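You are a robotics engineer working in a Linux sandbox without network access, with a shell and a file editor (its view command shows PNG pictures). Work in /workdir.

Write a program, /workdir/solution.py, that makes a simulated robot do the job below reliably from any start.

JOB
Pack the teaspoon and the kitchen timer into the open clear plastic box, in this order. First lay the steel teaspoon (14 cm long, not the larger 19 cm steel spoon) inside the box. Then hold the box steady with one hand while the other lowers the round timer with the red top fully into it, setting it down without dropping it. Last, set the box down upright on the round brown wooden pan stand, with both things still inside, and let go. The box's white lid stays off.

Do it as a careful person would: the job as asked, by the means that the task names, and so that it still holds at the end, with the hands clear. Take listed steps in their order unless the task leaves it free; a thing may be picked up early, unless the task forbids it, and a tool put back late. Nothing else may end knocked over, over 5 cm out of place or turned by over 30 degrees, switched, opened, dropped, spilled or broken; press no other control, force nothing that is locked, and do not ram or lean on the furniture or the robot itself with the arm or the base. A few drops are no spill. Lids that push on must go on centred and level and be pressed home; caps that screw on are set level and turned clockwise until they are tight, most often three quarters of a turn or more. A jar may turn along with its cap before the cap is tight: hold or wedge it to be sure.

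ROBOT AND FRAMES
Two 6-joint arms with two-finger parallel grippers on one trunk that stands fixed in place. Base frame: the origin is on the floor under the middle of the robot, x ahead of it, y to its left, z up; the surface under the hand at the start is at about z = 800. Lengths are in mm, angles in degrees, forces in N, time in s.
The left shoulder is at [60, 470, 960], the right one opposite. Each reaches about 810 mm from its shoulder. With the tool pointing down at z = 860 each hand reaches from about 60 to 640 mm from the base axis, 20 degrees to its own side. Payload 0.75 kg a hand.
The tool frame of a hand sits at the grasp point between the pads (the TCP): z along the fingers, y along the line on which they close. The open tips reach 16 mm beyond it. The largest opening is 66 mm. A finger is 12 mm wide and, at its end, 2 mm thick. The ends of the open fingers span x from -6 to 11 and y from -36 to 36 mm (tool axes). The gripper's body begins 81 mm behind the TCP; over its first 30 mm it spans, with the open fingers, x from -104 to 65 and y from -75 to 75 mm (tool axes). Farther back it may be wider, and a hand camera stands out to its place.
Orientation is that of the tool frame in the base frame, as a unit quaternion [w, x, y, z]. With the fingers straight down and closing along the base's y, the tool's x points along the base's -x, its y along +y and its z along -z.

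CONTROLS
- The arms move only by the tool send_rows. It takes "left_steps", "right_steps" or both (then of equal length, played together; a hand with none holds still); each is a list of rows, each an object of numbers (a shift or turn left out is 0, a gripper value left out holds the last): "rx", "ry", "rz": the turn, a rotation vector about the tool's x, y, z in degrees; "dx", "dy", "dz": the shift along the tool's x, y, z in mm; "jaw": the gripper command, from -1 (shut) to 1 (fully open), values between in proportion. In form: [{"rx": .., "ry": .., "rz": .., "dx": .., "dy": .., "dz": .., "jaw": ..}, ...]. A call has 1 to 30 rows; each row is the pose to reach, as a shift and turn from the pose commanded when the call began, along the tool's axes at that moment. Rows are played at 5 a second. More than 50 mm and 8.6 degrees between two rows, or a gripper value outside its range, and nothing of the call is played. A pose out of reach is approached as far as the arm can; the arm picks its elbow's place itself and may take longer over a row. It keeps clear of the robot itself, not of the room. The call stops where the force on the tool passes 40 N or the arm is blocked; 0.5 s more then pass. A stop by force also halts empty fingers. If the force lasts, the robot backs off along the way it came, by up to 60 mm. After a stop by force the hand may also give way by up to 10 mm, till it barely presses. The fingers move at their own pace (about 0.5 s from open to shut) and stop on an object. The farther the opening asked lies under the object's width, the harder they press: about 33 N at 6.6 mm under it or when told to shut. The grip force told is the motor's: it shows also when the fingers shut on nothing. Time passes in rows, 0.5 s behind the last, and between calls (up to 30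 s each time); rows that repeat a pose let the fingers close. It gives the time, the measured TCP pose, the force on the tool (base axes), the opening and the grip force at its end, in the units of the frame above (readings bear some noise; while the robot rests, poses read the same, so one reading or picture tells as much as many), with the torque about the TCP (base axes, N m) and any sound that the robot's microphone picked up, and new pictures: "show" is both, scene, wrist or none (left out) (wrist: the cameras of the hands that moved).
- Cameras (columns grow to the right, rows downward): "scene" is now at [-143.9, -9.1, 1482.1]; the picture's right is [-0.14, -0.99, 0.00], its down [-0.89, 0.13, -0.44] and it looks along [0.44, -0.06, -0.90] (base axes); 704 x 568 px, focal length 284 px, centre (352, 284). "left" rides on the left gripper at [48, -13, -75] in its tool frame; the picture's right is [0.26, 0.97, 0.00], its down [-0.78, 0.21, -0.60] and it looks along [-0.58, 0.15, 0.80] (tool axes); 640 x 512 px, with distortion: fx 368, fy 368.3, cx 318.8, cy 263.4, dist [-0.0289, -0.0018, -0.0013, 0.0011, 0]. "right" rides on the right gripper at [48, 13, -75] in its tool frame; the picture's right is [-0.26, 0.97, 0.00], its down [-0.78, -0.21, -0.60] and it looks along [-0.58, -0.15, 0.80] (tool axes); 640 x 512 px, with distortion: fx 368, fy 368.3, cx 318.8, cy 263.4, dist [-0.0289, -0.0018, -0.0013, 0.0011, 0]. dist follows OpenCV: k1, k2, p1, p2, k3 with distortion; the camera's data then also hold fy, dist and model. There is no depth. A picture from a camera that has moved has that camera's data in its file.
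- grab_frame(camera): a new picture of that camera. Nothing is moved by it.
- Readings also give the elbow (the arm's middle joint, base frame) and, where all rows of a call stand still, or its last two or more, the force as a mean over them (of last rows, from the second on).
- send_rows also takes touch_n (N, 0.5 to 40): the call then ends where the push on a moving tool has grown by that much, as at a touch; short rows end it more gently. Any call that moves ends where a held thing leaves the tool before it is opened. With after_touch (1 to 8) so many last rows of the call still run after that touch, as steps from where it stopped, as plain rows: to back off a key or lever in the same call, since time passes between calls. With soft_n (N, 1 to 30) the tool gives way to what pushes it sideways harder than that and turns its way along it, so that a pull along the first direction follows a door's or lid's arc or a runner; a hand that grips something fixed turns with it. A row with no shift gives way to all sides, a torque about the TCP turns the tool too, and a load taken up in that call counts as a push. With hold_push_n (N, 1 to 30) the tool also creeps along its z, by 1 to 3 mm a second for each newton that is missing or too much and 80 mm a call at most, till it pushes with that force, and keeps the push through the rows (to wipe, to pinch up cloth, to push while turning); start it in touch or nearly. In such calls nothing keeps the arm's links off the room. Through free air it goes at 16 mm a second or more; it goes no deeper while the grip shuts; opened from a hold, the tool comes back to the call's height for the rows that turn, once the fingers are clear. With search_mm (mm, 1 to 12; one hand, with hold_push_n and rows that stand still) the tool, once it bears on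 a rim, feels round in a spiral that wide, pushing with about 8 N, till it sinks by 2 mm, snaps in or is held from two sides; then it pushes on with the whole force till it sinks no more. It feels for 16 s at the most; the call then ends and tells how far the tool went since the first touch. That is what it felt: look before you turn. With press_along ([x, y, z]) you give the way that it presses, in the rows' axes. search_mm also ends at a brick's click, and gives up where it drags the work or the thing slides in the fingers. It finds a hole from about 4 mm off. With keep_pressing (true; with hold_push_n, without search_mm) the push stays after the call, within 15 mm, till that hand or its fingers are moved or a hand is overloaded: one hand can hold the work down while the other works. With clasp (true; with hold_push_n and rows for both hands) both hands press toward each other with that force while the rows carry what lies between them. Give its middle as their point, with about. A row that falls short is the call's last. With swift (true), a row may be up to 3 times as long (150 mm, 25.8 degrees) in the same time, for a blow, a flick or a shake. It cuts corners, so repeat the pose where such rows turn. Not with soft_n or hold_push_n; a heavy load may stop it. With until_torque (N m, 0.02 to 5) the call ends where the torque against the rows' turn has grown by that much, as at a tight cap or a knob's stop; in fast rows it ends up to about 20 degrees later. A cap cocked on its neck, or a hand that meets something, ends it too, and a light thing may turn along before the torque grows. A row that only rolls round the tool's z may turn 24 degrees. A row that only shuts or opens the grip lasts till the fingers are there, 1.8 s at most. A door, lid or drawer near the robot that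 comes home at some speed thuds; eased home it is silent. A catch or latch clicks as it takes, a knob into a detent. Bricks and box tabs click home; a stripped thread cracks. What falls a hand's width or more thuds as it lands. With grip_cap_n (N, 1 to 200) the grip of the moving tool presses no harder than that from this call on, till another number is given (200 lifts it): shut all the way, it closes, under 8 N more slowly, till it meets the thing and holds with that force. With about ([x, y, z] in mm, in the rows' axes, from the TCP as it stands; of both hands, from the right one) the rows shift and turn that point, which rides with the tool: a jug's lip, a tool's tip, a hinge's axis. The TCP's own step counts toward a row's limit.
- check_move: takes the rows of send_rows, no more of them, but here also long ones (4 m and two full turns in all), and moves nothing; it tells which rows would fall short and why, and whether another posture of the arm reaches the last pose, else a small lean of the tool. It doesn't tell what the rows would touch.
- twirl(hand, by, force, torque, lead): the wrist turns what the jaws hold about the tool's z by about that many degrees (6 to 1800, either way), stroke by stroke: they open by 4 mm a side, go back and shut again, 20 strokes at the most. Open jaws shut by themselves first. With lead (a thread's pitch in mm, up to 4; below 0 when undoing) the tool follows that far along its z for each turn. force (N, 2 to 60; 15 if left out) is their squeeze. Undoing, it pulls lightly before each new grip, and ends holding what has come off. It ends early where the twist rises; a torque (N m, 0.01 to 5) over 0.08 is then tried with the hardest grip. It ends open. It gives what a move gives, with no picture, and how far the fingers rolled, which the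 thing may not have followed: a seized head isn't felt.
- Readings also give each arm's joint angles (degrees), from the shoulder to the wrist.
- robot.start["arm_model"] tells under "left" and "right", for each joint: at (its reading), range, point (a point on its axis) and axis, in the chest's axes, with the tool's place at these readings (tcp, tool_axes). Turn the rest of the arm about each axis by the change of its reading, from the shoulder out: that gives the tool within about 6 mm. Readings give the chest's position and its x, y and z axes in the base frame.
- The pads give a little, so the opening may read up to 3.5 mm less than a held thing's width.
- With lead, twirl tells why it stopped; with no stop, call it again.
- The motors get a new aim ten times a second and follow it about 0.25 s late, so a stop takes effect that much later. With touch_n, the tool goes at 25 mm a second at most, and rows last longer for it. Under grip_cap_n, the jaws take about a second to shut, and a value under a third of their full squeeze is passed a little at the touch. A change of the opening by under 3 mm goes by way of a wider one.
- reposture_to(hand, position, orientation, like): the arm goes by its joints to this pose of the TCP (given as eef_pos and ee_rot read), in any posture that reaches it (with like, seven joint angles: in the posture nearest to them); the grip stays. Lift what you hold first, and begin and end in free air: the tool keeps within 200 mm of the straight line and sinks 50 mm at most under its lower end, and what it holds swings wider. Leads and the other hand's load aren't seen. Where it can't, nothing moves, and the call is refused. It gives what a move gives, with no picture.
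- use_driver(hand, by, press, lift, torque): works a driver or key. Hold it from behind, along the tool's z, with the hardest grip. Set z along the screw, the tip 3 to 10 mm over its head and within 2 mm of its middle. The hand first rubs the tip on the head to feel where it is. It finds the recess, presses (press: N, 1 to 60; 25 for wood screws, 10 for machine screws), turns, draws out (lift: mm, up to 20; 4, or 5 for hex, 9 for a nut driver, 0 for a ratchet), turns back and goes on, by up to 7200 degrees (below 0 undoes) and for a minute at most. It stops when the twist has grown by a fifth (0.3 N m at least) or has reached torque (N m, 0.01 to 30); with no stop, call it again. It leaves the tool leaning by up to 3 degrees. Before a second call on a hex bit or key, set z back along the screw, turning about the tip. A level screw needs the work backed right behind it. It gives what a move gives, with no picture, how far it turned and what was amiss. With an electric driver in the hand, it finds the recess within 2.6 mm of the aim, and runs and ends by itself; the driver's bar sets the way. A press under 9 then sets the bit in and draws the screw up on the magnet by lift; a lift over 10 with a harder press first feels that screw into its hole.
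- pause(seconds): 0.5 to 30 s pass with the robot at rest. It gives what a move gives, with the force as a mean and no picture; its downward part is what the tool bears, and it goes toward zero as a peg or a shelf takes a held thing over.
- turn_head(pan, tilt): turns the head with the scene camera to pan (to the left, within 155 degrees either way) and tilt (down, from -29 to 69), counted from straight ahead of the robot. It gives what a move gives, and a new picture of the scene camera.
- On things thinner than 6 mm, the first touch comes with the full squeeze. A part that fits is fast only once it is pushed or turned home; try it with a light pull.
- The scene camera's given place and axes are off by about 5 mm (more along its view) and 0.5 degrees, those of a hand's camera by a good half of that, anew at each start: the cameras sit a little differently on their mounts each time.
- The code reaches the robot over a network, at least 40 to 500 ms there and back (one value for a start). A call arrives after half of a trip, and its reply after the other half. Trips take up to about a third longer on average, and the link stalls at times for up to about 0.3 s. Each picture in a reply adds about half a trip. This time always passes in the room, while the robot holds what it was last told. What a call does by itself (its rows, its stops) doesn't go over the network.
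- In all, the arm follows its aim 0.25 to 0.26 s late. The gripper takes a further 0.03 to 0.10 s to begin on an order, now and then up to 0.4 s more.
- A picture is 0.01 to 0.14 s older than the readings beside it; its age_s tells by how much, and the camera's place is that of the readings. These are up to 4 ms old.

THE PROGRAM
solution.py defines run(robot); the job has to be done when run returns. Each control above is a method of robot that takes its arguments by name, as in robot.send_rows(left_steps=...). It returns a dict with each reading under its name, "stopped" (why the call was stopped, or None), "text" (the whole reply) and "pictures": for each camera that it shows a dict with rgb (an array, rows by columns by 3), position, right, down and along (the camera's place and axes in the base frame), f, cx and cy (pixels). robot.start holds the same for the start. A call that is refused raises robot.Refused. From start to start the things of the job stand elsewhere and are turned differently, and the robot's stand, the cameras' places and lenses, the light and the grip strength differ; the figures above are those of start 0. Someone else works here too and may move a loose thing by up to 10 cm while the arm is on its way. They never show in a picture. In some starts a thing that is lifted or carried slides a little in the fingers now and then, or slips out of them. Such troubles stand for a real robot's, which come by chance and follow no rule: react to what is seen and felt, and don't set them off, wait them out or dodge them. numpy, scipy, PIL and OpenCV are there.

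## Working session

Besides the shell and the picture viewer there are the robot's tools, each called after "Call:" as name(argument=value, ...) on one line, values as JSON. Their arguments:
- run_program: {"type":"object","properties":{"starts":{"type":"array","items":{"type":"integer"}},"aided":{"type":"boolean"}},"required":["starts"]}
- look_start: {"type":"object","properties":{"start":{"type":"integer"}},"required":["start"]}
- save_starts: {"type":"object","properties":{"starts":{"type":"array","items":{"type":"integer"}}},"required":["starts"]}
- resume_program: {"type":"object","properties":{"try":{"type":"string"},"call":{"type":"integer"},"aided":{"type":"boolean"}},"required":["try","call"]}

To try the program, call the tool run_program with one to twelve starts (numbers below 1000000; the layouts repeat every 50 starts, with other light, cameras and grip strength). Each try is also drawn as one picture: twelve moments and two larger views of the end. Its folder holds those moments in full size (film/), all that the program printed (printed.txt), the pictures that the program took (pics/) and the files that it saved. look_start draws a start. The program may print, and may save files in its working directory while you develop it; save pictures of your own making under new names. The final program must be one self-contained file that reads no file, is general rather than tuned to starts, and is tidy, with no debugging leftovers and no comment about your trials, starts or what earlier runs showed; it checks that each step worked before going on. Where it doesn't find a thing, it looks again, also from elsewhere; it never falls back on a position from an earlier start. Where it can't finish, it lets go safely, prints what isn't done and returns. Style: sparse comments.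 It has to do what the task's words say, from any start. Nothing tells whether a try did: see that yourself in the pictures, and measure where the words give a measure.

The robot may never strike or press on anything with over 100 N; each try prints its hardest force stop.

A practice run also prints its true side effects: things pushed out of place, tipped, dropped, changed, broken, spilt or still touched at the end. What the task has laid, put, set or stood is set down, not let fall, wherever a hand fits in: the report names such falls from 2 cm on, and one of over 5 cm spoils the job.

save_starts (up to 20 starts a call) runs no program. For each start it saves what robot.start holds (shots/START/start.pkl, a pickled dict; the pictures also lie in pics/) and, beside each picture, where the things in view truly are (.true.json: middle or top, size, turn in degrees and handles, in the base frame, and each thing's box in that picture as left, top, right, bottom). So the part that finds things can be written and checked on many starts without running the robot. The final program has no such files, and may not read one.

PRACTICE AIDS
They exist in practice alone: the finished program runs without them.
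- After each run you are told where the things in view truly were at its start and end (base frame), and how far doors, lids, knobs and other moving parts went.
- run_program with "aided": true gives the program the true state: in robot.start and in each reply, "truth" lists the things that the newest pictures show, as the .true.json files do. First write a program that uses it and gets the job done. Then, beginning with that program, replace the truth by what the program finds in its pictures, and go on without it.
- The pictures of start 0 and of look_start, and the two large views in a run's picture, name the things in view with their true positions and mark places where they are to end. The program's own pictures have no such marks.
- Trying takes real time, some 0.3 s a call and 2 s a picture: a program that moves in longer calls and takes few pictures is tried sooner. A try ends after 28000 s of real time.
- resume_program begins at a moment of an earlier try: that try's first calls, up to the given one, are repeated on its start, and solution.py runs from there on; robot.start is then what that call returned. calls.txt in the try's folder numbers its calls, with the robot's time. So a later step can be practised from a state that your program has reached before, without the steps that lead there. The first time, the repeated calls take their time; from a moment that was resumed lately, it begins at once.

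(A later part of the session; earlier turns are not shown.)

```bash
cd /workdir; cat src/a_see.py
```

```text
"""Pack the teaspoon and the kitchen timer into the clear box and set the box on the pan stand.

Lengths are in mm, angles in degrees; poses are 4 x 4 matrices in the base frame.
"""
from collections import Counter, namedtuple
from contextlib import suppress
from itertools import product

import cv2
import numpy as np
from numpy.linalg import inv, norm
from scipy.linalg import block_diag
from scipy.ndimage import map_coordinates
from scipy.spatial.distance import cdist
from scipy.spatial.transform import Rotation

COUNTER = 800.0
BOX_HALF = np.array([81.0, 45.0])
BOX_HEIGHT = 61.0
BOX_FLOOR = 4.0
TIMER_RADIUS = 31.0
TIMER_HEIGHT = 61.0
STAND_RADIUS = 72.0
STAND_HEIGHT = 13.0
TIPS = np.array([4.0, 0.0, 15.7])


# ---------------------------------------------------------------- geometry

def shift(x=0.0, y=0.0, z=0.0):
    pose = np.eye(4)
    pose[:3, 3] = x, y, z
    return pose


def turn(x=0.0, y=0.0, z=0.0):
    pose = np.eye(4)
    pose[:3, :3] = Rotation.from_rotvec([x, y, z], degrees=True).as_matrix()
    return pose


def standing(x, y, yaw=0.0, z=COUNTER):
    return shift(x, y, z) @ turn(z=yaw)


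def apply(pose, points):
    return np.asarray(points, float) @ pose[:3, :3].T + pose[:3, 3]


def rotvec(pose):
    return Rotation.from_matrix(pose[:3, :3]).as_rotvec(degrees=True)


def nudged(pose, twist):
    """The pose shifted by twist[:3] and turned about its own origin by twist[3:], in base axes."""
    place = pose[:3, 3]
    return shift(*(place + twist[:3])) @ turn(*twist[3:]) @ shift(*-place) @ pose


def twist_to(start, goal):
    return np.r_[goal[:3, 3] - start[:3, 3], rotvec(goal @ inv(start))]


def xy(pose):
    return pose[:2, 3].copy()


def yaw_of(pose):
    return np.degrees(np.arctan2(pose[1, 0], pose[0, 0]))


def tilt_of(pose):
    return np.degrees(np.arccos(np.clip(pose[2, 2], -1, 1)))


def wrap(angle, period=360.0):
    return (angle + period / 2) % period - period / 2


def unit(vectors):
    return vectors / np.maximum(norm(vectors, axis=-1, keepdims=True), 1e-9)


def grid(xs, ys):
    return np.stack(np.meshgrid(xs, ys, indexing="ij"), -1).reshape(-1, 2).astype(float)


def at_height(places, z):
    return np.concatenate([places, np.full(places.shape[:-1] + (1,), float(z))], -1)


def ring(half_x, half_y, radius, z):
    """A rounded rectangle, anticlockwise from above."""
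    arcs = []
    for quarter, signs in enumerate(((1, 1), (-1, 1), (-1, -1), (1, -1))):
        angles = np.radians(90 * quarter + np.linspace(0, 90, 16))
        corner = np.multiply(signs, (half_x - radius, half_y - radius))
        arcs.append(corner + radius * np.c_[np.cos(angles), np.sin(angles)])
    return at_height(np.vstack(arcs), z)


def circle(radius, z):
    return ring(radius, radius, radius, z)


def block(xs, ys, zs):
    return np.array([(x, y, z) for x in xs for y in ys for z in zs], float)


def resample(loop, count):
    """Evenly spaced points on a closed polyline, and the tangents there."""
    steps = np.roll(loop, -1, 0) - loop
    lengths = norm(steps, axis=1)
    ends = np.cumsum(lengths)
    along = (np.arange(count) + 0.5) * ends[-1] / count
    k = np.searchsorted(ends, along)
    return loop[k] + steps[k] * (1 - (ends[k] - along) / lengths[k])[:, None], unit(steps[k])


def silhouette(points, eye):
    """The points that bound a convex solid as seen from eye, anticlockwise."""
    back = unit(eye - points.mean(0))
    across = unit(np.cross(back, np.eye(3)[np.argmin(abs(back))]))
    rays = (points - eye) @ np.c_[across, np.cross(back, across), -back]
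    flat = (1000 * rays[:, :2] / rays[:, 2:]).astype(np.float32)
    return points[cv2.convexHull(flat, returnPoints=False)[:, 0]]


# ---------------------------------------------------------------- the things' shapes
# An outline runs with the side that is stronger in the shape's picture layer on its left.

class Shape:
    def __init__(self, name, layer, outline, solid):
        self.name, self.layer, self.outline, self.solid = name, layer, outline, solid


LAYERS = {"light": (0.3, 0.4, 0.3), "steel": (-0.3, 1.3, 0), "red": (1, -0.5, -0.5), "brown": (2.5, 0.5, -2.2)}

BOX_SOLID = np.vstack([ring(*BOX_HALF, 25.5, BOX_HEIGHT), ring(*BOX_HALF, 25.5, BOX_HEIGHT - 1), ring(71, 35, 20, 0)])
BOX_MOUTH = ring(76, 40, 20.5, BOX_HEIGHT)
TIMER_TOP = np.vstack([circle(r, z) for r, z in ((31, 49.7), (31, 51), (28, 57.3), (20, TIMER_HEIGHT))])
TIMER_SOLID = np.vstack([TIMER_TOP, circle(TIMER_RADIUS, 0)])
STAND_FACE = circle(STAND_RADIUS - 1, STAND_HEIGHT)
SPOON_SIDE = np.array([
    (-70, 2, 3.5), (-68, 4.2, 2.5), (-65, 4.6, 1.5), (-50, 4.3, 1.5), (-35, 3.8, 3.9), (-20, 3.1, 7.1),
    (-5, 2.5, 10.1), (10, 1.8, 13), (20, 2.1, 13.8), (25, 3.3, 13.2), (28.4, 8.2, 12.5), (34.5, 12.1, 11.3),
    (42, 14.4, 10.8), (50, 14.3, 10.8), (58, 12.2, 10.8), (64, 9.4, 11.4), (68.5, 5.8, 11.9), (69.7, 2.3, 11.5)])
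SPOON_EDGE = np.vstack([SPOON_SIDE * (1, -1, 1), SPOON_SIDE[::-1]])
SPOON_POINTS, SPOON_TANGENTS = resample(SPOON_EDGE, 80)
SPOON_SPINE = SPOON_POINTS * (0.97, 0.4, 1)
SPOON_SURROUND = SPOON_POINTS + 11 * np.cross(SPOON_TANGENTS, (0, 0, 1))
FINGER_EDGES = np.array([
    [(14.9, 14.8, -14), (9, 1.8, 15.7)], [(8, 0, 15.7), (0, 0, 15.7)], [(-1, 0, 15.7), (-18.7, 4.8, -34)]])
FINGER_PARTS = (
    np.array([(9, 0, 16), (9, 2, 16), (-1, 0, 16), (-24, 6, -48), (-24, 26, -48), (20, 26, -40), (18, 5, -30)]),
    np.array([(x, y, z) for y in (4, 28) for x, z in ((24, -42), (29, -52), (10, -35), (0, -60))]))
HAND_PARTS = (block((-19, 19), (-75, 75), (-105, -81)), block((-20, 65), (-30, 30), (-96, -65)),
              block((-104, 32), (-30, 30), (-140, -98)), block((-32, 32), (-32, 32), (-240, -140)))


def box_outline(eye, count):
    outer = resample(silhouette(BOX_SOLID, eye), count)
    points, tangents = resample(BOX_MOUTH[::-1], count // 2)
    facing = np.einsum("ij,ij->i", np.cross(tangents, (0, 0, 1)), eye - points) > -15
    return np.vstack([outer[0], points[facing]]), np.vstack([outer[1], tangents[facing]])


def spoon_outline(eye, count):
    return resample(SPOON_EDGE if eye[2] > 0 else SPOON_EDGE[::-1], count)


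def timer_outline(eye, count):
    return resample(silhouette(TIMER_TOP, eye), count)


def stand_outline(eye, count):
    return resample(STAND_FACE, count)


BOX = Shape("box", "light", box_outline, BOX_SOLID)
SPOON = Shape("teaspoon", "steel", spoon_outline, SPOON_EDGE)
TIMER = Shape("timer", "red", timer_outline, TIMER_SOLID)
STAND = Shape("pan stand", "brown", stand_outline, STAND_FACE)


# ---------------------------------------------------------------- seeing

class View:
    """A picture with its camera's model."""

    def __init__(self, picture, zoom=1.0):
        self.rgb = cv2.resize(np.float32(picture["rgb"]), None, fx=zoom, fy=zoom, interpolation=cv2.INTER_AREA)
        self.focal = zoom * np.array([picture["f"], picture.get("fy", picture["f"])])
        self.centre = zoom * (np.array([picture["cx"], picture["cy"]]) + 0.5) - 0.5
        self.dist = np.asarray(picture.get("dist", np.zeros(5)), float)
        self.pose = shift(*picture["position"])
        axes = np.c_[picture["right"], picture["down"], picture["along"]]
        self.pose[:3, :3] = Rotation.from_matrix(axes).as_matrix()
        self.clear = np.zeros(self.rgb.shape[:2], np.uint8)
        self.clear[4:-4, 4:-4] = 1
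        self.layers = {}

    def project(self, points, pose=None):
        local = apply(inv(self.pose if pose is None else pose), points)
        x, y = np.moveaxis(local[..., :2] / np.maximum(local[..., 2:], 1.0), -1, 0)
        k1, k2, p1, p2, k3 = self.dist
        r2 = np.minimum(x * x + y * y, 2.0)
        gain = 1 + r2 * (k1 + r2 * (k2 + r2 * k3)) + 2 * (p1 * y + p2 * x).clip(-0.05, 0.05)
        return np.stack([x * gain + p2 * r2, y * gain + p1 * r2], -1) * self.focal + self.centre

    def ground(self, pixel, z):
        ray = self.pose[:3, :3] @ np.r_[(pixel - self.centre) / self.focal, 1]
        return (self.pose[:3, 3] + ray * (z - self.pose[2, 3]) / ray[2])[:2]

    def scale(self, pose):
        """Pixels to the millimetre at a thing."""
        return self.focal[0] / max(apply(inv(self.pose) @ pose, (0, 0, 25))[2], 60.0)

    def hide(self, solid, margin=7):
        hull = cv2.convexHull(self.project(solid).clip(-2e4, 2e4).round().astype(np.int32))
        cv2.fillConvexPoly(self.clear, hull, 0)
        cv2.polylines(self.clear, [hull], True, 0, 2 * margin)

    def layer(self, kind, blur):
        key = kind, round(blur, 1)
        if key not in self.layers:
            self.layers[key] = np.maximum(cv2.GaussianBlur(self.rgb @ np.float32(LAYERS[kind]), (0, 0), key[1]), 0)
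        return self.layers[key]

    def trace(self, points, tangents, pose=None):
        """Pixels of outline points, and the normals there toward the weaker side."""
        pixels = self.project(points, pose)
        along = unit(self.project(points + 0.05 * tangents, pose) - pixels)
        return pixels, np.stack([-along[..., 1], along[..., 0]], -1)


def nearest(image, pixels):
    index = (pixels + 0.5).astype(np.int32)
    return image[index[..., 1].clip(0, image.shape[0] - 1), index[..., 0].clip(0, image.shape[1] - 1)]


def sample(image, pixels):
    return map_coordinates(image, [pixels[..., 1], pixels[..., 0]], order=1, mode="nearest")


def contrast(inside, outside):
    return (inside - outside) / ((inside + outside) / 2 + 20)


def outline_at(shape, pose, camera, count):
    points, tangents = shape.outline(apply(inv(pose), camera[:3, 3]), count)
    return apply(pose, points), tangents @ pose[:3, :3].T


def find_edges(image, pixels, normals, reach, least=0.05):
    """For each pixel, how far along its normal the image steps down, and whether it does at all."""
    offsets = np.arange(-reach - 0.25, reach + 0.3, 0.25)
    line = pixels[:, None] + normals[:, None] * offsets[:, None]
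    inside, outside = sample(image, line - normals[:, None]), sample(image, line + normals[:, None])
    step, strength = inside - outside, contrast(inside, outside)[:, 1:-1]
    peak = (step[:, 1:-1] >= step[:, :-2]) & (step[:, 1:-1] >= step[:, 2:]) & (strength > least)
    merit = peak * np.sqrt(abs(strength)) * np.exp(-0.5 * (offsets[1:-1] / reach) ** 2)
    return offsets[1:-1][merit.argmax(1)], peak.any(1)


def search(view, shape, poses, shifts, step, sway=np.zeros(6)):
    """For each pose, its best shift by how well the outline then lies on the picture's edges; best first."""
    camera, ranked = nudged(view.pose, sway), []
    gap = max(1.2, round(0.7 * step * view.scale(poses[0])))
    image = view.layer(shape.layer, max(0.7, gap / 2.5))
    for pose in poses:
        points, tangents = outline_at(shape, pose, camera, 72)
        normals = view.trace(points, tangents, camera)[1] * gap
        pixels = view.project(points + shifts[:, None], camera)
        inward = 0.2 if shape is SPOON else 1.0
        merit = contrast(nearest(image, pixels - inward * normals), nearest(image, pixels + (2 - inward) * normals))
        seen = nearest(view.clear, pixels + normals) & nearest(view.clear, pixels - normals)
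        scores = (np.tanh(merit / 0.25) * seen).sum(1) / (seen.sum(1) + 0.2 * len(points))
        ranked.append((scores.max(), shift(*shifts[scores.argmax()]) @ pose))
    return sorted(ranked, key=lambda entry: -entry[0])


def firmness(tangents, weights):
    """How well a part of an outline fixes the thing's place in the weakest direction; 1 for all of it."""
    level = tangents[:, :2]
    return np.linalg.eigvalsh(level.T @ (level * weights[:, None]))[0] / np.linalg.eigvalsh(level.T @ level)[0]


Fit = namedtuple("Fit", "pose match seen firm strain twists cov")
LEVEL = (30, 30, 0.3, 0.1, 0.1, 20)  # spreads along and about a thing's own axes
ROLLED = (30, 30, 0.3, 6, 0.1, 20)
PROPPED = (30, 30, 8, 8, 6, 20)
LIES = {  # the ways a thing may lie: pose, spread and how much better it has to fit than the usual way
    BOX: [(shift(), LEVEL, 0),
          *((shift(z=8) @ turn(*tilt), PROPPED, 0.3) for tilt in ((0, 6), (0, -6), (10, 0), (-10, 0)))],
    TIMER: [(shift(), LEVEL, 0), (shift(z=12), PROPPED, 0.15)],
    SPOON: [(shift(), ROLLED, 0), (turn(x=18), ROLLED, 0.08), (turn(x=-18), ROLLED, 0.08),
            (shift(z=11.5) @ turn(y=-5.5) @ turn(x=180), PROPPED, 0.2), (shift(z=8), PROPPED, 0.2)]}


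def doubt(pose, spread, frame=None):
    """The covariance of the twists of a thing and of a sure camera. The spread is in the axes of frame."""
    frame = pose if frame is None else frame
    axes, lever = frame[:3, :3].T, pose[:3, 3] - frame[:3, 3]
    twists = np.block([[axes, np.zeros((3, 9))], [np.radians(np.cross(axes, lever)), axes, np.zeros((3, 6))]])
    return twists.T @ np.diag(np.square(spread)) @ twists + 1e-6 * np.eye(12)


def fit(view, shape, guess, cov, reach, sway=np.zeros(6), count=220):
    """Lay a shape's outline on the picture's edges. The thing and the camera give way as far as cov lets them."""
    prior, state = inv(cov), np.r_[np.zeros(6), sway]
    scale = view.scale(guess)
    tolerance = max(1.0, 0.7 * scale)
    image = view.layer(shape.layer, np.clip(0.6 * scale, 0.6, 1.4) + 0.6 * (shape is STAND))
    for share in (1, 1, 0.7, 0.7, 0.5, 0.5, 0.3, 0.3, 0, 0, 0):
        window = max(share * reach * scale, 1.8 * tolerance)
        pose, camera = nudged(guess, state[:6]), nudged(view.pose, state[6:])
        points, tangents = outline_at(shape, pose, camera, count)
        pixels, normals = view.trace(points, tangents, camera)
        error, found = find_edges(image, pixels, normals, window)
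        seen = (nearest(view.clear, pixels) & nearest(view.clear, pixels + normals * (error * found)[:, None])) > 0
        slope = np.stack([((view.project(points + 0.1 * axis, camera) - pixels) * normals).sum(1) * 10
                          for axis in np.eye(3)], 1)
        jacobian = np.c_[slope, np.radians(np.cross(points - pose[:3, 3], slope)),
                         -slope, -np.radians(np.cross(points - camera[:3, 3], slope))]
        weight = (seen & found) / (1 + (2.5 * error / window) ** 2) / (0.5 * window) ** 2
        information = jacobian.T @ (jacobian * weight[:, None]) + prior
        state += np.linalg.solve(information, jacobian.T @ (weight * error) - prior @ state)
    matched = (seen & found & (abs(error) <= tolerance))[:count]
    seen, tangents = seen[:count], tangents[:count]
    return Fit(nudged(guess, state[:6]), matched.sum() / max(seen.sum(), 20), firmness(tangents, seen),
               firmness(tangents, matched), 0.006 * state[6:] @ inv(cov[6:, 6:]) @ state[6:], state, inv(information))


def best_of(fits):
    return max(fits, key=lambda result: result.match + 0.5 * result.firm - result.strain)


def sways(cov):
    """Twists of the camera to start from, where it may be farther off than a fit can bridge."""
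    weights = np.array([0, 0, 1, 3, 3, 0])  # only height and tilt change how a thing looks
    variances, directions = np.linalg.eigh(cov[6:, 6:] * np.outer(weights, weights))
    wide = variances > 50
    steps = 1.5 * (directions[:, wide] / np.sqrt(variances[wide])).T * weights @ cov[6:, 6:]
    return [signs @ steps for signs in product((0, 1, -1), repeat=len(steps))]


def locate(view, shape, guess, within, turn_within=0.0, cov=None):
    """The best fit of a shape near a guessed pose."""
    cov = doubt(guess, LEVEL) if cov is None else cov
    step = 3.0 if shape is SPOON else 4.0
    span = step * np.arange(-(within // step), within // step + 1)
    turns = 4.0 * np.arange(-(turn_within // 4), turn_within // 4 + 1)
    poses = [nudged(guess, np.r_[0, 0, 0, 0, 0, angle]) for angle in turns]
    return best_of(fit(view, shape, pose, cov, 1.5 * step, sway) for sway in sways(cov)
                   for _, pose in search(view, shape, poses, at_height(grid(span, span), 0), step, sway)[:3])


# ---------------------------------------------------------------- finding things in the head camera's picture

WORK_AREA = (170, 660), (-520, 520)


def scan(view, shape, likely, yaws, step, bonus=lambda pose: 0.0):
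    """Fits of a shape at the most promising of the places that likely() admits, best first."""
    places = grid(*(np.arange(low, high, step) for low, high in WORK_AREA))
    places = places[likely(places) & (nearest(view.clear, view.project(at_height(places, COUNTER))) > 0)]
    tiles = (places / 100).round() * 100
    ranked = []
    for tile in np.unique(tiles, axis=0):
        shifts = at_height(places[(tiles == tile).all(1)] - tile, 0)
        ranked += search(view, shape, [standing(*tile, yaw) for yaw in yaws], shifts, step)[:4]
    ranked.sort(key=lambda entry: -entry[0] - bonus(entry[1]))
    fits = [(score, fit(view, shape, pose, doubt(pose, LEVEL), 1.5 * step)) for score, pose in ranked[:10]]
    fits.sort(key=lambda entry: -entry[0] - entry[1].match - bonus(entry[1].pose))
    return [result for _, result in fits if result.seen > 0.6]


def level_at(view, kind, points, blur=1.0):
    return sample(view.layer(kind, blur), view.project(points))


def counter_level(view, kind="light"):
    points = at_height(grid(range(280, 480, 10), range(-400, 400, 10)), COUNTER)
    return np.median(level_at(view, kind, points[nearest(view.clear, view.project(points)) > 0]))


def disc(radius):
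    return cv2.getStructuringElement(cv2.MORPH_ELLIPSE, (2 * radius + 1, 2 * radius + 1))


def find_box(view):
    dark = counter_level(view)
    body = cv2.erode(view.layer("light", 1.0), disc(2))

    def likely(places):
        return nearest(body, view.project(at_height(places, COUNTER + 35))) > 1.2 * dark + 5

    for result in scan(view, BOX, likely, range(0, 180, 10), 6.0):
        wall = np.median(level_at(view, "light", apply(result.pose, ring(62, 27, 15, 45))))
        if result.match > 0.55 and 1.2 * dark < wall < 3.2 * dark + 45:
            yield result.pose


def find_spoon(view):
    steel = view.layer("steel", 0.8)
    ground = cv2.medianBlur(steel.clip(0, 255).astype(np.uint8), 21).astype(np.float32)
    glint = np.tanh(contrast(steel, ground) / 0.35)
    ridge = cv2.dilate(glint, disc(1))
    busy = np.maximum(abs(glint), (2 * contrast(steel, counter_level(view)) - 0.7).clip(0, 1))

    def likely(places):
        return nearest(ridge, view.project(at_height(places, COUNTER + 8))) > 0.35

    def stands_out(pose):
        """High where steel fills the outline and the counter round it, also past its ends, is bare."""
        inside = sample(glint, view.project(apply(pose, SPOON_SPINE))).mean()
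        return 2 * (inside - 2 * sample(busy, view.project(apply(pose, SPOON_SURROUND))).mean())

    for result in scan(view, SPOON, likely, range(0, 360, 6), 3.5, stands_out):
        if result.match > 0.55 and stands_out(result.pose) > 0.2:
            yield result.pose


def red_patches(view):
    """Middle pixel and area of each bright red patch, largest first."""
    red = view.layer("red", 0.8)
    mask = ((red > 45) & (red > 0.85 * view.layer("light", 0.8))).astype(np.uint8)
    _, _, stats, middles = cv2.connectedComponentsWithStats(mask)
    return sorted(zip(middles[1:], stats[1:, cv2.CC_STAT_AREA]), key=lambda patch: -patch[1])


def in_work_area(place):
    return all(low < value < high for value, (low, high) in zip(place, WORK_AREA))


def find_timer(view):
    for middle, area in red_patches(view)[:8]:
        guess = standing(*view.ground(middle, COUNTER + 55))
        if in_work_area(xy(guess)) and 900 < area / view.scale(guess) ** 2 < 5000:
            result = locate(view, TIMER, guess, 12)
            if result.match > 0.6:
                yield result.pose


def find_stand(view):
    brown = view.layer("brown", 4.0)
    dark, typical = counter_level(view), counter_level(view, "brown")

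    def likely(places):
        return nearest(brown, view.project(at_height(places, COUNTER + STAND_HEIGHT))) > typical + 6

    for result in scan(view, STAND, likely, [0], 6.0):
        face = level_at(view, "light", apply(result.pose, np.vstack([circle(r, STAND_HEIGHT) for r in (20, 40, 58)])))
        low, middle, high = np.percentile(face, (25, 50, 75))
        if result.match > 0.55 and middle < 2.2 * dark + 15 and high - low < 0.35 * middle:
            yield result.pose


def stand_is_at(view, pose):
    result = locate(view, STAND, pose, 8)
    return result.match > 0.65 and norm(xy(result.pose) - xy(pose)) < 8


def find_counter_edge(view):
    """The x at which the dark counter begins, behind the reddish floor and cupboard fronts."""
    xs = np.arange(170, 340, 2.0)
    points = at_height(grid(xs, np.arange(-250, 250, 5)), COUNTER)
    warmth = level_at(view, "red", points) / (level_at(view, "light", points) + 20)
    warmth = np.median(warmth.reshape(len(xs), -1), axis=1)
    return xs[np.flatnonzero(warmth >= (warmth.max() + warmth[-15:].mean()) / 2)[-1]] + 15


def spoon_in(view, box):
    """The spoon's pose in the box's frame, from its reflections against the even plastic; None if it is not there."""
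    light, blur = view.layer("light", 0.8), max(1.2 * view.scale(box), 0.8)
    mean = cv2.GaussianBlur(light, (0, 0), blur)
    rough = np.tanh(np.sqrt(abs(cv2.GaussianBlur(light * light, (0, 0), blur) - mean * mean)) / (mean + 20) / 0.12)

    def roughness(points):
        pixels = view.project(points)
        clear = nearest(view.clear, pixels)
        return (nearest(rough, pixels) * clear).sum() / max(clear.sum(), 20)

    def merit(rest):
        spoon = box @ rest
        return roughness(apply(spoon, SPOON_POINTS * (0.98, 0.8, 1))) - roughness(apply(spoon, SPOON_SURROUND))

    best = max((standing(0, aside, end + askew, BOX_FLOOR) for aside in range(-18, 19, 3)
                for end in (0, 180) for askew in range(-18, 19, 3)), key=merit)
    return best if merit(best) > 0.25 else None
```

```bash
cd /workdir; cat src/b_arm.py
```

```text
# ---------------------------------------------------------------- the arms

HAND_ERROR = (7, 7, 5, 3, 3, 2.5)  # the spread of a hand's true pose about its reading
JOINT_DRIFT = (0.18, 0.15, 0.22, 0.4, 0.4, 0.5)  # how much the joints' errors change over 100 degrees of travel
CAMERA_PLAY = (0.5, 0.5, 0.8, 0.25, 0.25, 0.25)
REACH = 596.0  # from the shoulder to the wrist, with the elbow still a little bent
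OPEN = 66.0
TRAVEL_HEIGHT = COUNTER + 90


class Setback(Exception):
    """A step did not work."""


def tips_at(place, z, yaw, lean=0.0):
    """The hand's pose with its fingertips at a place. At yaw 0 the fingers close along y and the camera
    is on the robot's side; a positive lean tips the hand away from the camera's side."""
    return standing(*place, yaw, z) @ turn(y=180 + lean) @ shift(*-TIPS)


class Arm:
    """One arm. Its pose is the reading, corrected by what the hand's camera has seen."""

    def __init__(self, robot, side):
        self.robot, self.side = robot, side
        start = robot.start
        model = start["arm_model"][side]
        chest = shift(*start["chest position"])
        chest[:3, :3] = np.transpose(start["chest axes"])
        self.used = norm(model["axis"], axis=1) > 0.5
        self.home = np.array(model["at"])[self.used]
        self.limits = np.array(model["range"])[self.used]
        self.pivots = apply(chest, model["point"])[self.used]
        self.axes = unit(np.array(model["axis"]) @ chest[:3, :3].T)[self.used]
        tool = shift(*model["tcp"])
        tool[:3, :3] = Rotation.from_matrix(np.transpose(model["tool_axes"])).as_matrix()
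        self.home_pose = chest @ tool
        self.shoulder = self.pivots[1]
        self.wrist = apply(inv(self.home_pose), self.pivots[4])
        self.outward = np.sign(self.shoulder[1])
        self.offset = np.zeros(6)
        self.found = {shape: np.eye(4) for shape in (BOX, SPOON, TIMER)}
        self.read(start)
        errors = np.linalg.pinv(self.forward(self.angles)[1]) * HAND_ERROR
        self.first_cov = errors @ errors.T
        self.cov = block_diag(self.first_cov, np.diag(np.square(PROPPED * 3)))  # of the offsets and the poses found
        self.aim = self.angles + self.lag(self.angles)[0]
        self.seen_from = self.angles
        self.picture = start["pictures"][side]
        self.mount = self.given_mount = inv(self.pose) @ View(self.picture).pose
        self.from_head = np.eye(4)  # from places as the head's camera sees them to places as this hand finds them
        self.load, self.held = None, None  # the shape in the fingers and its pose in the hand

    def read(self, reply):
        self.angles = np.array(reply[f"{self.side}_joint angles"])[self.used]
        self.width, self.squeeze = reply[f"{self.side}_width"], reply[f"{self.side}_grip_force"]
        self.elbow = np.array(reply[f"{self.side}_elbow"])

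    @property
    def pose(self):
        return self.forward(self.angles + self.offset)[0]

    @property
    def tips(self):
        return apply(self.pose, TIPS)

    def forward(self, angles, point=(0, 0, 0)):
        """The tool's pose, and the Jacobian at a point of the tool."""
        turns = Rotation.from_rotvec(self.axes * (angles - self.home)[:, None], degrees=True).as_matrix()
        chain, axes, pivots = np.eye(4), [], []
        for axis, pivot, matrix in zip(self.axes, self.pivots, turns):
            axes.append(chain[:3, :3] @ axis)
            pivots.append(apply(chain, pivot))
            joint = shift(*(pivot - matrix @ pivot))
            joint[:3, :3] = matrix
            chain = chain @ joint
        pose = chain @ self.home_pose
        return pose, np.c_[np.radians(np.cross(axes, apply(pose, point) - pivots)), axes].T

    def inverse(self, goal, angles):
        for _ in range(30):
            pose, jacobian = self.forward(angles)
            error = twist_to(pose, goal)
            if abs(error).max() < 0.02:
                return angles, True
            step = np.linalg.solve(jacobian.T @ jacobian + 1e-3 * np.eye(6), jacobian.T @ error)
            angles = angles + step / max(1, abs(step).max() / 20)
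        return angles, False

    def stretch(self, goal):
        return norm(apply(goal, self.wrist) - self.shoulder)

    def within_reach(self, goal):
        """The pose, drawn toward the shoulder as far as need be."""
        wrist = apply(goal, self.wrist) - self.shoulder
        excess = norm(wrist[:2]) - np.sqrt((REACH - 4) ** 2 - wrist[2] ** 2)
        return shift(*(-max(excess, 0) * unit(wrist[:2]))) @ goal

    def posture(self, goal, margin=0.0):
        """Joint angles for a pose, elbow up and wrist unflipped; None if there are none."""
        if not 190 < self.stretch(goal) < REACH - margin:
            return None
        bearings = [apply(pose, self.wrist) - self.shoulder for pose in (self.home_pose, goal)]
        swing = np.degrees(np.angle(complex(*bearings[1][:2]) / complex(*bearings[0][:2])))
        seed = np.array([self.home[0] + swing * self.axes[0, 2], 25, 85, 0, 70, 0])
        pose, jacobian = self.forward(seed)
        seed[5] = yaw_of(inv(pose) @ goal) * (jacobian[3:, 5] @ pose[:3, 2])
        angles, reached = self.inverse(goal, seed)
        readings = wrap(angles - self.offset)
        room = min((readings - self.limits[:, 0]).min(), (self.limits[:, 1] - readings).min())
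        return readings + self.offset if reached and room > 2 + margin / 4 and angles[4] > 12 else None

    def reaches(self, goal, margin=0.0):
        return all(self.posture(shift(z=rise) @ goal, margin) is not None for rise in (0, 70))

    def choose(self, pose, grips):
        """The first grip on a thing that the arm reaches with room to spare, or else at all."""
        for margin in (20, 6):
            for grip in grips:
                if self.reaches(pose @ grip, margin):
                    return grip
        raise Setback(f"the {self.side} hand cannot reach there")

    def move(self, goal, opening=None, pace=35.0, pressing=False):
        """Go straight to a pose, by at most pace mm a row."""
        begin, end = self.angles + self.offset, self.posture(goal)
        if end is None:
            raise Setback(f"the {self.side} hand cannot reach there")
        start, way = self.tips, apply(goal, TIPS) - self.tips
        count = int(np.ceil(1.25 * max(norm(way) / pace, abs(end - begin).max() / 7, 0.1)))
        path = []
        for share in np.arange(1, count + 1) / count:
            share -= np.sin(2 * np.pi * share) / (8 * np.pi)
            between = begin + share * (end - begin)
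            pose = self.forward(between)[0]
            angles, reached = self.inverse(shift(*(start + share * way - apply(pose, TIPS))) @ pose, between)
            path.append((angles if reached and angles[2] > 15 else between) - self.offset)
        self.play(path + path[-1:], opening, pressing)

    def move_by(self, x=0.0, y=0.0, z=0.0, **options):
        self.move(shift(x, y, z) @ self.pose, **options)

    def travel(self, goal, opening=None, pace=40.0):
        """Rise clear of the things on the counter, then go to a pose."""
        if self.tips[2] < TRAVEL_HEIGHT - 12:
            self.move(self.within_reach(shift(z=TRAVEL_HEIGHT - self.tips[2]) @ self.pose), pace=20)
        self.move(goal, opening, pace)

    def trim(self, goal, tolerance=1.0):
        """Take out what is left of a sideways error with the waist and the wrist, which stick least."""
        for _ in range(3):
            error = np.r_[(apply(goal, TIPS) - self.tips)[:2], rotvec(goal @ inv(self.pose))[2]]
            if norm(error[:2]) < tolerance or norm(error[:2]) > 12:
                return
            jacobian = self.forward(self.angles + self.offset, TIPS)[1][[0, 1, 5]] * (1, 0, 0, 0, 1, 1)
            step = np.linalg.solve(jacobian.T @ jacobian + 0.3 * np.eye(6), jacobian.T @ error)
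            self.play([self.angles + 0.8 * step] * 2)

    def lower(self, goal, pace=7.0):
        """Ease down to a pose where the hand or its load may touch; gives how much too high it stays."""
        self.move(goal, pace=pace, pressing=True)
        return self.tips[2] - apply(goal, TIPS)[2]

    def set_opening(self, *openings):
        for opening in openings[:-1]:
            with suppress(Setback):  # a thing that the fingers only brush may be reported as lost
                self.send([self.aim], opening)
        self.send([self.aim] * 3, openings[-1])

    def lag(self, angles):
        """How far each joint hangs under its aim, and how far friction keeps it behind."""
        load = (self.stretch(self.forward(angles)[0]) - 360) / 200
        return (np.array([0, -0.15 - 0.75 * load, 0.2, 0, -0.7, 0]),
                np.array([0.13, max(0.75 + 0.4 * load, 0.5), 0.45, 0.1, 0.15, 0.2]))

    def play(self, path, opening=None, pressing=False):
        """Follow a path of joint readings, leading each joint by its lag."""
        before = anchor = self.angles
        sag, friction = self.lag(before)
        lead = (self.aim - before - sag) / friction
        aims = []
        for angles in path:
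            moving = abs(angles - anchor) > 0.07
            lead = np.where(moving, np.sign(angles - anchor), lead.clip(-1, 1))
            anchor = np.where(moving, angles, anchor)
            sag, friction = self.lag(angles)
            aims.append(angles + sag + lead * friction)
        self.send(aims, opening)
        if not pressing:
            gone = self.angles - (path[-5] if len(path) > 4 else before)
            lead = np.where(gone * lead > 0.25, lead, ((self.aim - self.angles - sag) / friction).clip(-1, 1))
            self.aim = self.angles + sag + lead * friction

    def send(self, aims, opening):
        poses = [self.forward(self.aim)[0]]
        for aim in aims:
            step = twist_to(poses[-1], self.forward(aim)[0])
            parts = 1 + int(max(norm(step[:3]) / 47, norm(step[3:]) / 8))
            poses += [self.forward(angles)[0] for angles in np.linspace(self.aim, aim, parts + 1)[1:]]
            self.aim = aim
        jaw = {} if opening is None else {"jaw": float(np.clip(2 * opening / OPEN - 1, -1, 1))}
        for first in range(0, len(poses) - 1, 21):
            steps = [twist_to(np.eye(4), inv(poses[first]) @ pose) for pose in poses[first + 1:first + 22]]
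            rows = [dict(zip(("dx", "dy", "dz", "rx", "ry", "rz"), step.tolist()), **jaw) for step in steps]
            try:
                reply = self.robot.send_rows(**{f"{self.side}_steps": rows})
            except self.robot.Refused as refusal:
                reply = dict(self.robot.pause(seconds=0.5), stopped=f"refused ({refusal})")
            self.read(reply)
            if reply["stopped"] or "out of reach" in reply["text"]:
                self.aim = self.angles + self.lag(self.angles)[0]
                if "left the tool" in reply["text"] and self.width < 1:
                    self.load = None
                raise Setback(f"the {self.side} hand stopped: {reply['stopped'] or 'out of reach'}")

    def look(self):
        self.picture = self.robot.grab_frame(camera=self.side)["pictures"][self.side]
        self.cov[:6, :6] += norm(self.angles - self.seen_from) / 100 * np.diag(np.square(JOINT_DRIFT))
        self.seen_from = self.angles
        return self.view()

    def view(self, with_load=False, zoom=1.0):
        """The newest picture of the hand's camera, with the fingers and their load masked."""
        view = View(self.picture, zoom)
        view.pose = self.pose @ self.mount
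        self.hide_fingers(view, self.pose)
        if self.load and not with_load:
            view.hide(apply(self.pose @ self.held, self.load.solid))
        return view

    def hide_fingers(self, view, pose, margin=7):
        for part in FINGER_PARTS:
            for side in (1, -1):
                view.hide(apply(pose, (part + (0, self.width / 2, 0)) * (1, side, 1)), margin)

    def hide_from_head(self, view):
        pose = inv(self.from_head) @ self.pose
        self.hide_fingers(view, pose, 4)
        for part in HAND_PARTS:
            view.hide(apply(pose, part), 5)
        joint = block(*[(-28, 28)] * 3)
        view.hide(np.vstack([joint + apply(pose, self.wrist), joint + self.elbow]), 5)

    def find_own_fingers(self):
        """Learn where the camera sits from the outline of the open fingers. True if they were clear to see."""
        view = self.look()
        image = view.layer("light", 1.0)
        points, tangents = [], []
        for side in (1, -1):
            for (start, end), count in zip(FINGER_EDGES, (14, 4, 14)):
                points.append((np.linspace(start, end, count + 2)[1:-1] + (0, self.width / 2, 0)) * (1, side, 1))
                tangents.append(np.tile(unit(start - end) * (side, 1, side), (count, 1)))
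        points, tangents = np.vstack(points), np.vstack(tangents)
        normals = view.trace(points, tangents, self.given_mount)[1]
        shifts = np.mgrid[-10:11, -9:10, -15:16:1.5].reshape(3, -1).T
        pixels = view.project(points - shifts[:, None], self.given_mount)
        merit = contrast(nearest(image, pixels - 4 * normals), nearest(image, pixels + 4 * normals))
        mount = shift(*shifts[np.tanh(merit / 0.5).sum(1).argmax()]) @ self.given_mount
        for window in (8, 5, 3, 2, 2):
            pixels, normals = view.trace(points, tangents, mount)
            error, found = find_edges(image, pixels, normals, window)
            slope = np.stack([((view.project(points - 0.1 * axis, mount) - pixels) * normals).sum(1) * 10
                              for axis in np.eye(3)], 1)
            weight = found / np.hypot(1, 2 * error / window)
            mount = shift(*np.linalg.lstsq(slope * weight[:, None], error * weight, rcond=None)[0]) @ mount
        clear = (found & (abs(error) < 1.5)).mean() > 0.7
        if clear:
            self.mount = mount
        return clear

    def viewpoint(self, shape, pose, near, span=100):
        """The hand's pose, level with near, from which most of a thing shows."""
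        view = self.view()
        room = cv2.distanceTransform(view.clear, cv2.DIST_L2, 3)

        def merit(goal):
            view.pose = goal @ self.mount
            points, tangents = outline_at(shape, pose, view.pose, 48)
            shown = (nearest(room, view.project(points)) / (20 * view.scale(pose))).clip(0, 1)
            return firmness(tangents, shown) - norm(xy(goal) - xy(near)) / 800

        steps = np.arange(-span, span + 1, 20)
        goals = [self.within_reach(shift(*step) @ near) for step in grid(steps, steps)]
        for goal in sorted(goals, key=merit, reverse=True):
            if self.posture(goal) is not None:
                return goal
        raise Setback(f"the {self.side} hand cannot get a view of the {shape.name}")

    def spot(self, view, shape, guess=None):
        """The pose of a thing near the guess or, without one, where it was last found.
        Its known size and height also show how far the hand is off its readings."""
        first = 6 + 6 * list(self.found).index(shape)
        slot, trials = slice(first, first + 6), []
        link = np.zeros((12, len(self.cov)))
        link[:6, slot] = np.eye(6)
        link[6:, :6] = self.forward(self.angles + self.offset, self.mount[:3, 3])[1]
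        for lie, spread, handicap in LIES[shape][:1] if guess is None else LIES[shape]:
            if any(trial[0] > 0.95 - handicap for trial in trials):
                break
            cov = self.cov.copy()
            if guess is None:
                cov[slot, slot] += np.diag([0.5, 0.5, 0, 0, 0, 0.2])
            else:
                cov[slot] = cov[:, slot] = 0
                cov[slot, slot] = doubt(guess @ lie, spread, guess)[:6, :6]
            prior = link @ cov @ link.T + np.diag(np.square((0,) * 6 + CAMERA_PLAY))
            if guess is None:
                result = best_of(fit(view, shape, self.found[shape], prior, reach) for reach in (6, 13))
            else:
                result = locate(view, shape, guess @ lie, 40, 0 if shape is TIMER else 12, prior)
            gain = cov @ link.T @ inv(prior)
            changes = (gain @ result.twists).reshape(-1, 6)
            fixed = guess is None or result.firm > max(0.4 * result.seen, 0.1)
            merit = result.match - result.strain
            if fixed and merit > 0.52:
                trials.append((merit - handicap, result, changes, cov + gain @ (result.cov - prior) @ gain.T))
        if not trials:
            if not self.load:
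                self.cov[:6, :6] += 0.5 * self.first_cov  # the fault may as well lie with the offsets
            raise Setback(f"the {shape.name} is not where it was")
        _, result, changes, self.cov = max(trials, key=lambda trial: trial[0])
        self.offset = self.offset + changes[0]
        self.found = {other: nudged(pose, change) for (other, pose), change in zip(self.found.items(), changes[1:])}
        self.found[shape] = result.pose
        pose = self.pose @ self.mount @ inv(nudged(view.pose, result.twists[6:])) @ result.pose
        view.pose = self.pose @ self.mount
        return pose
```

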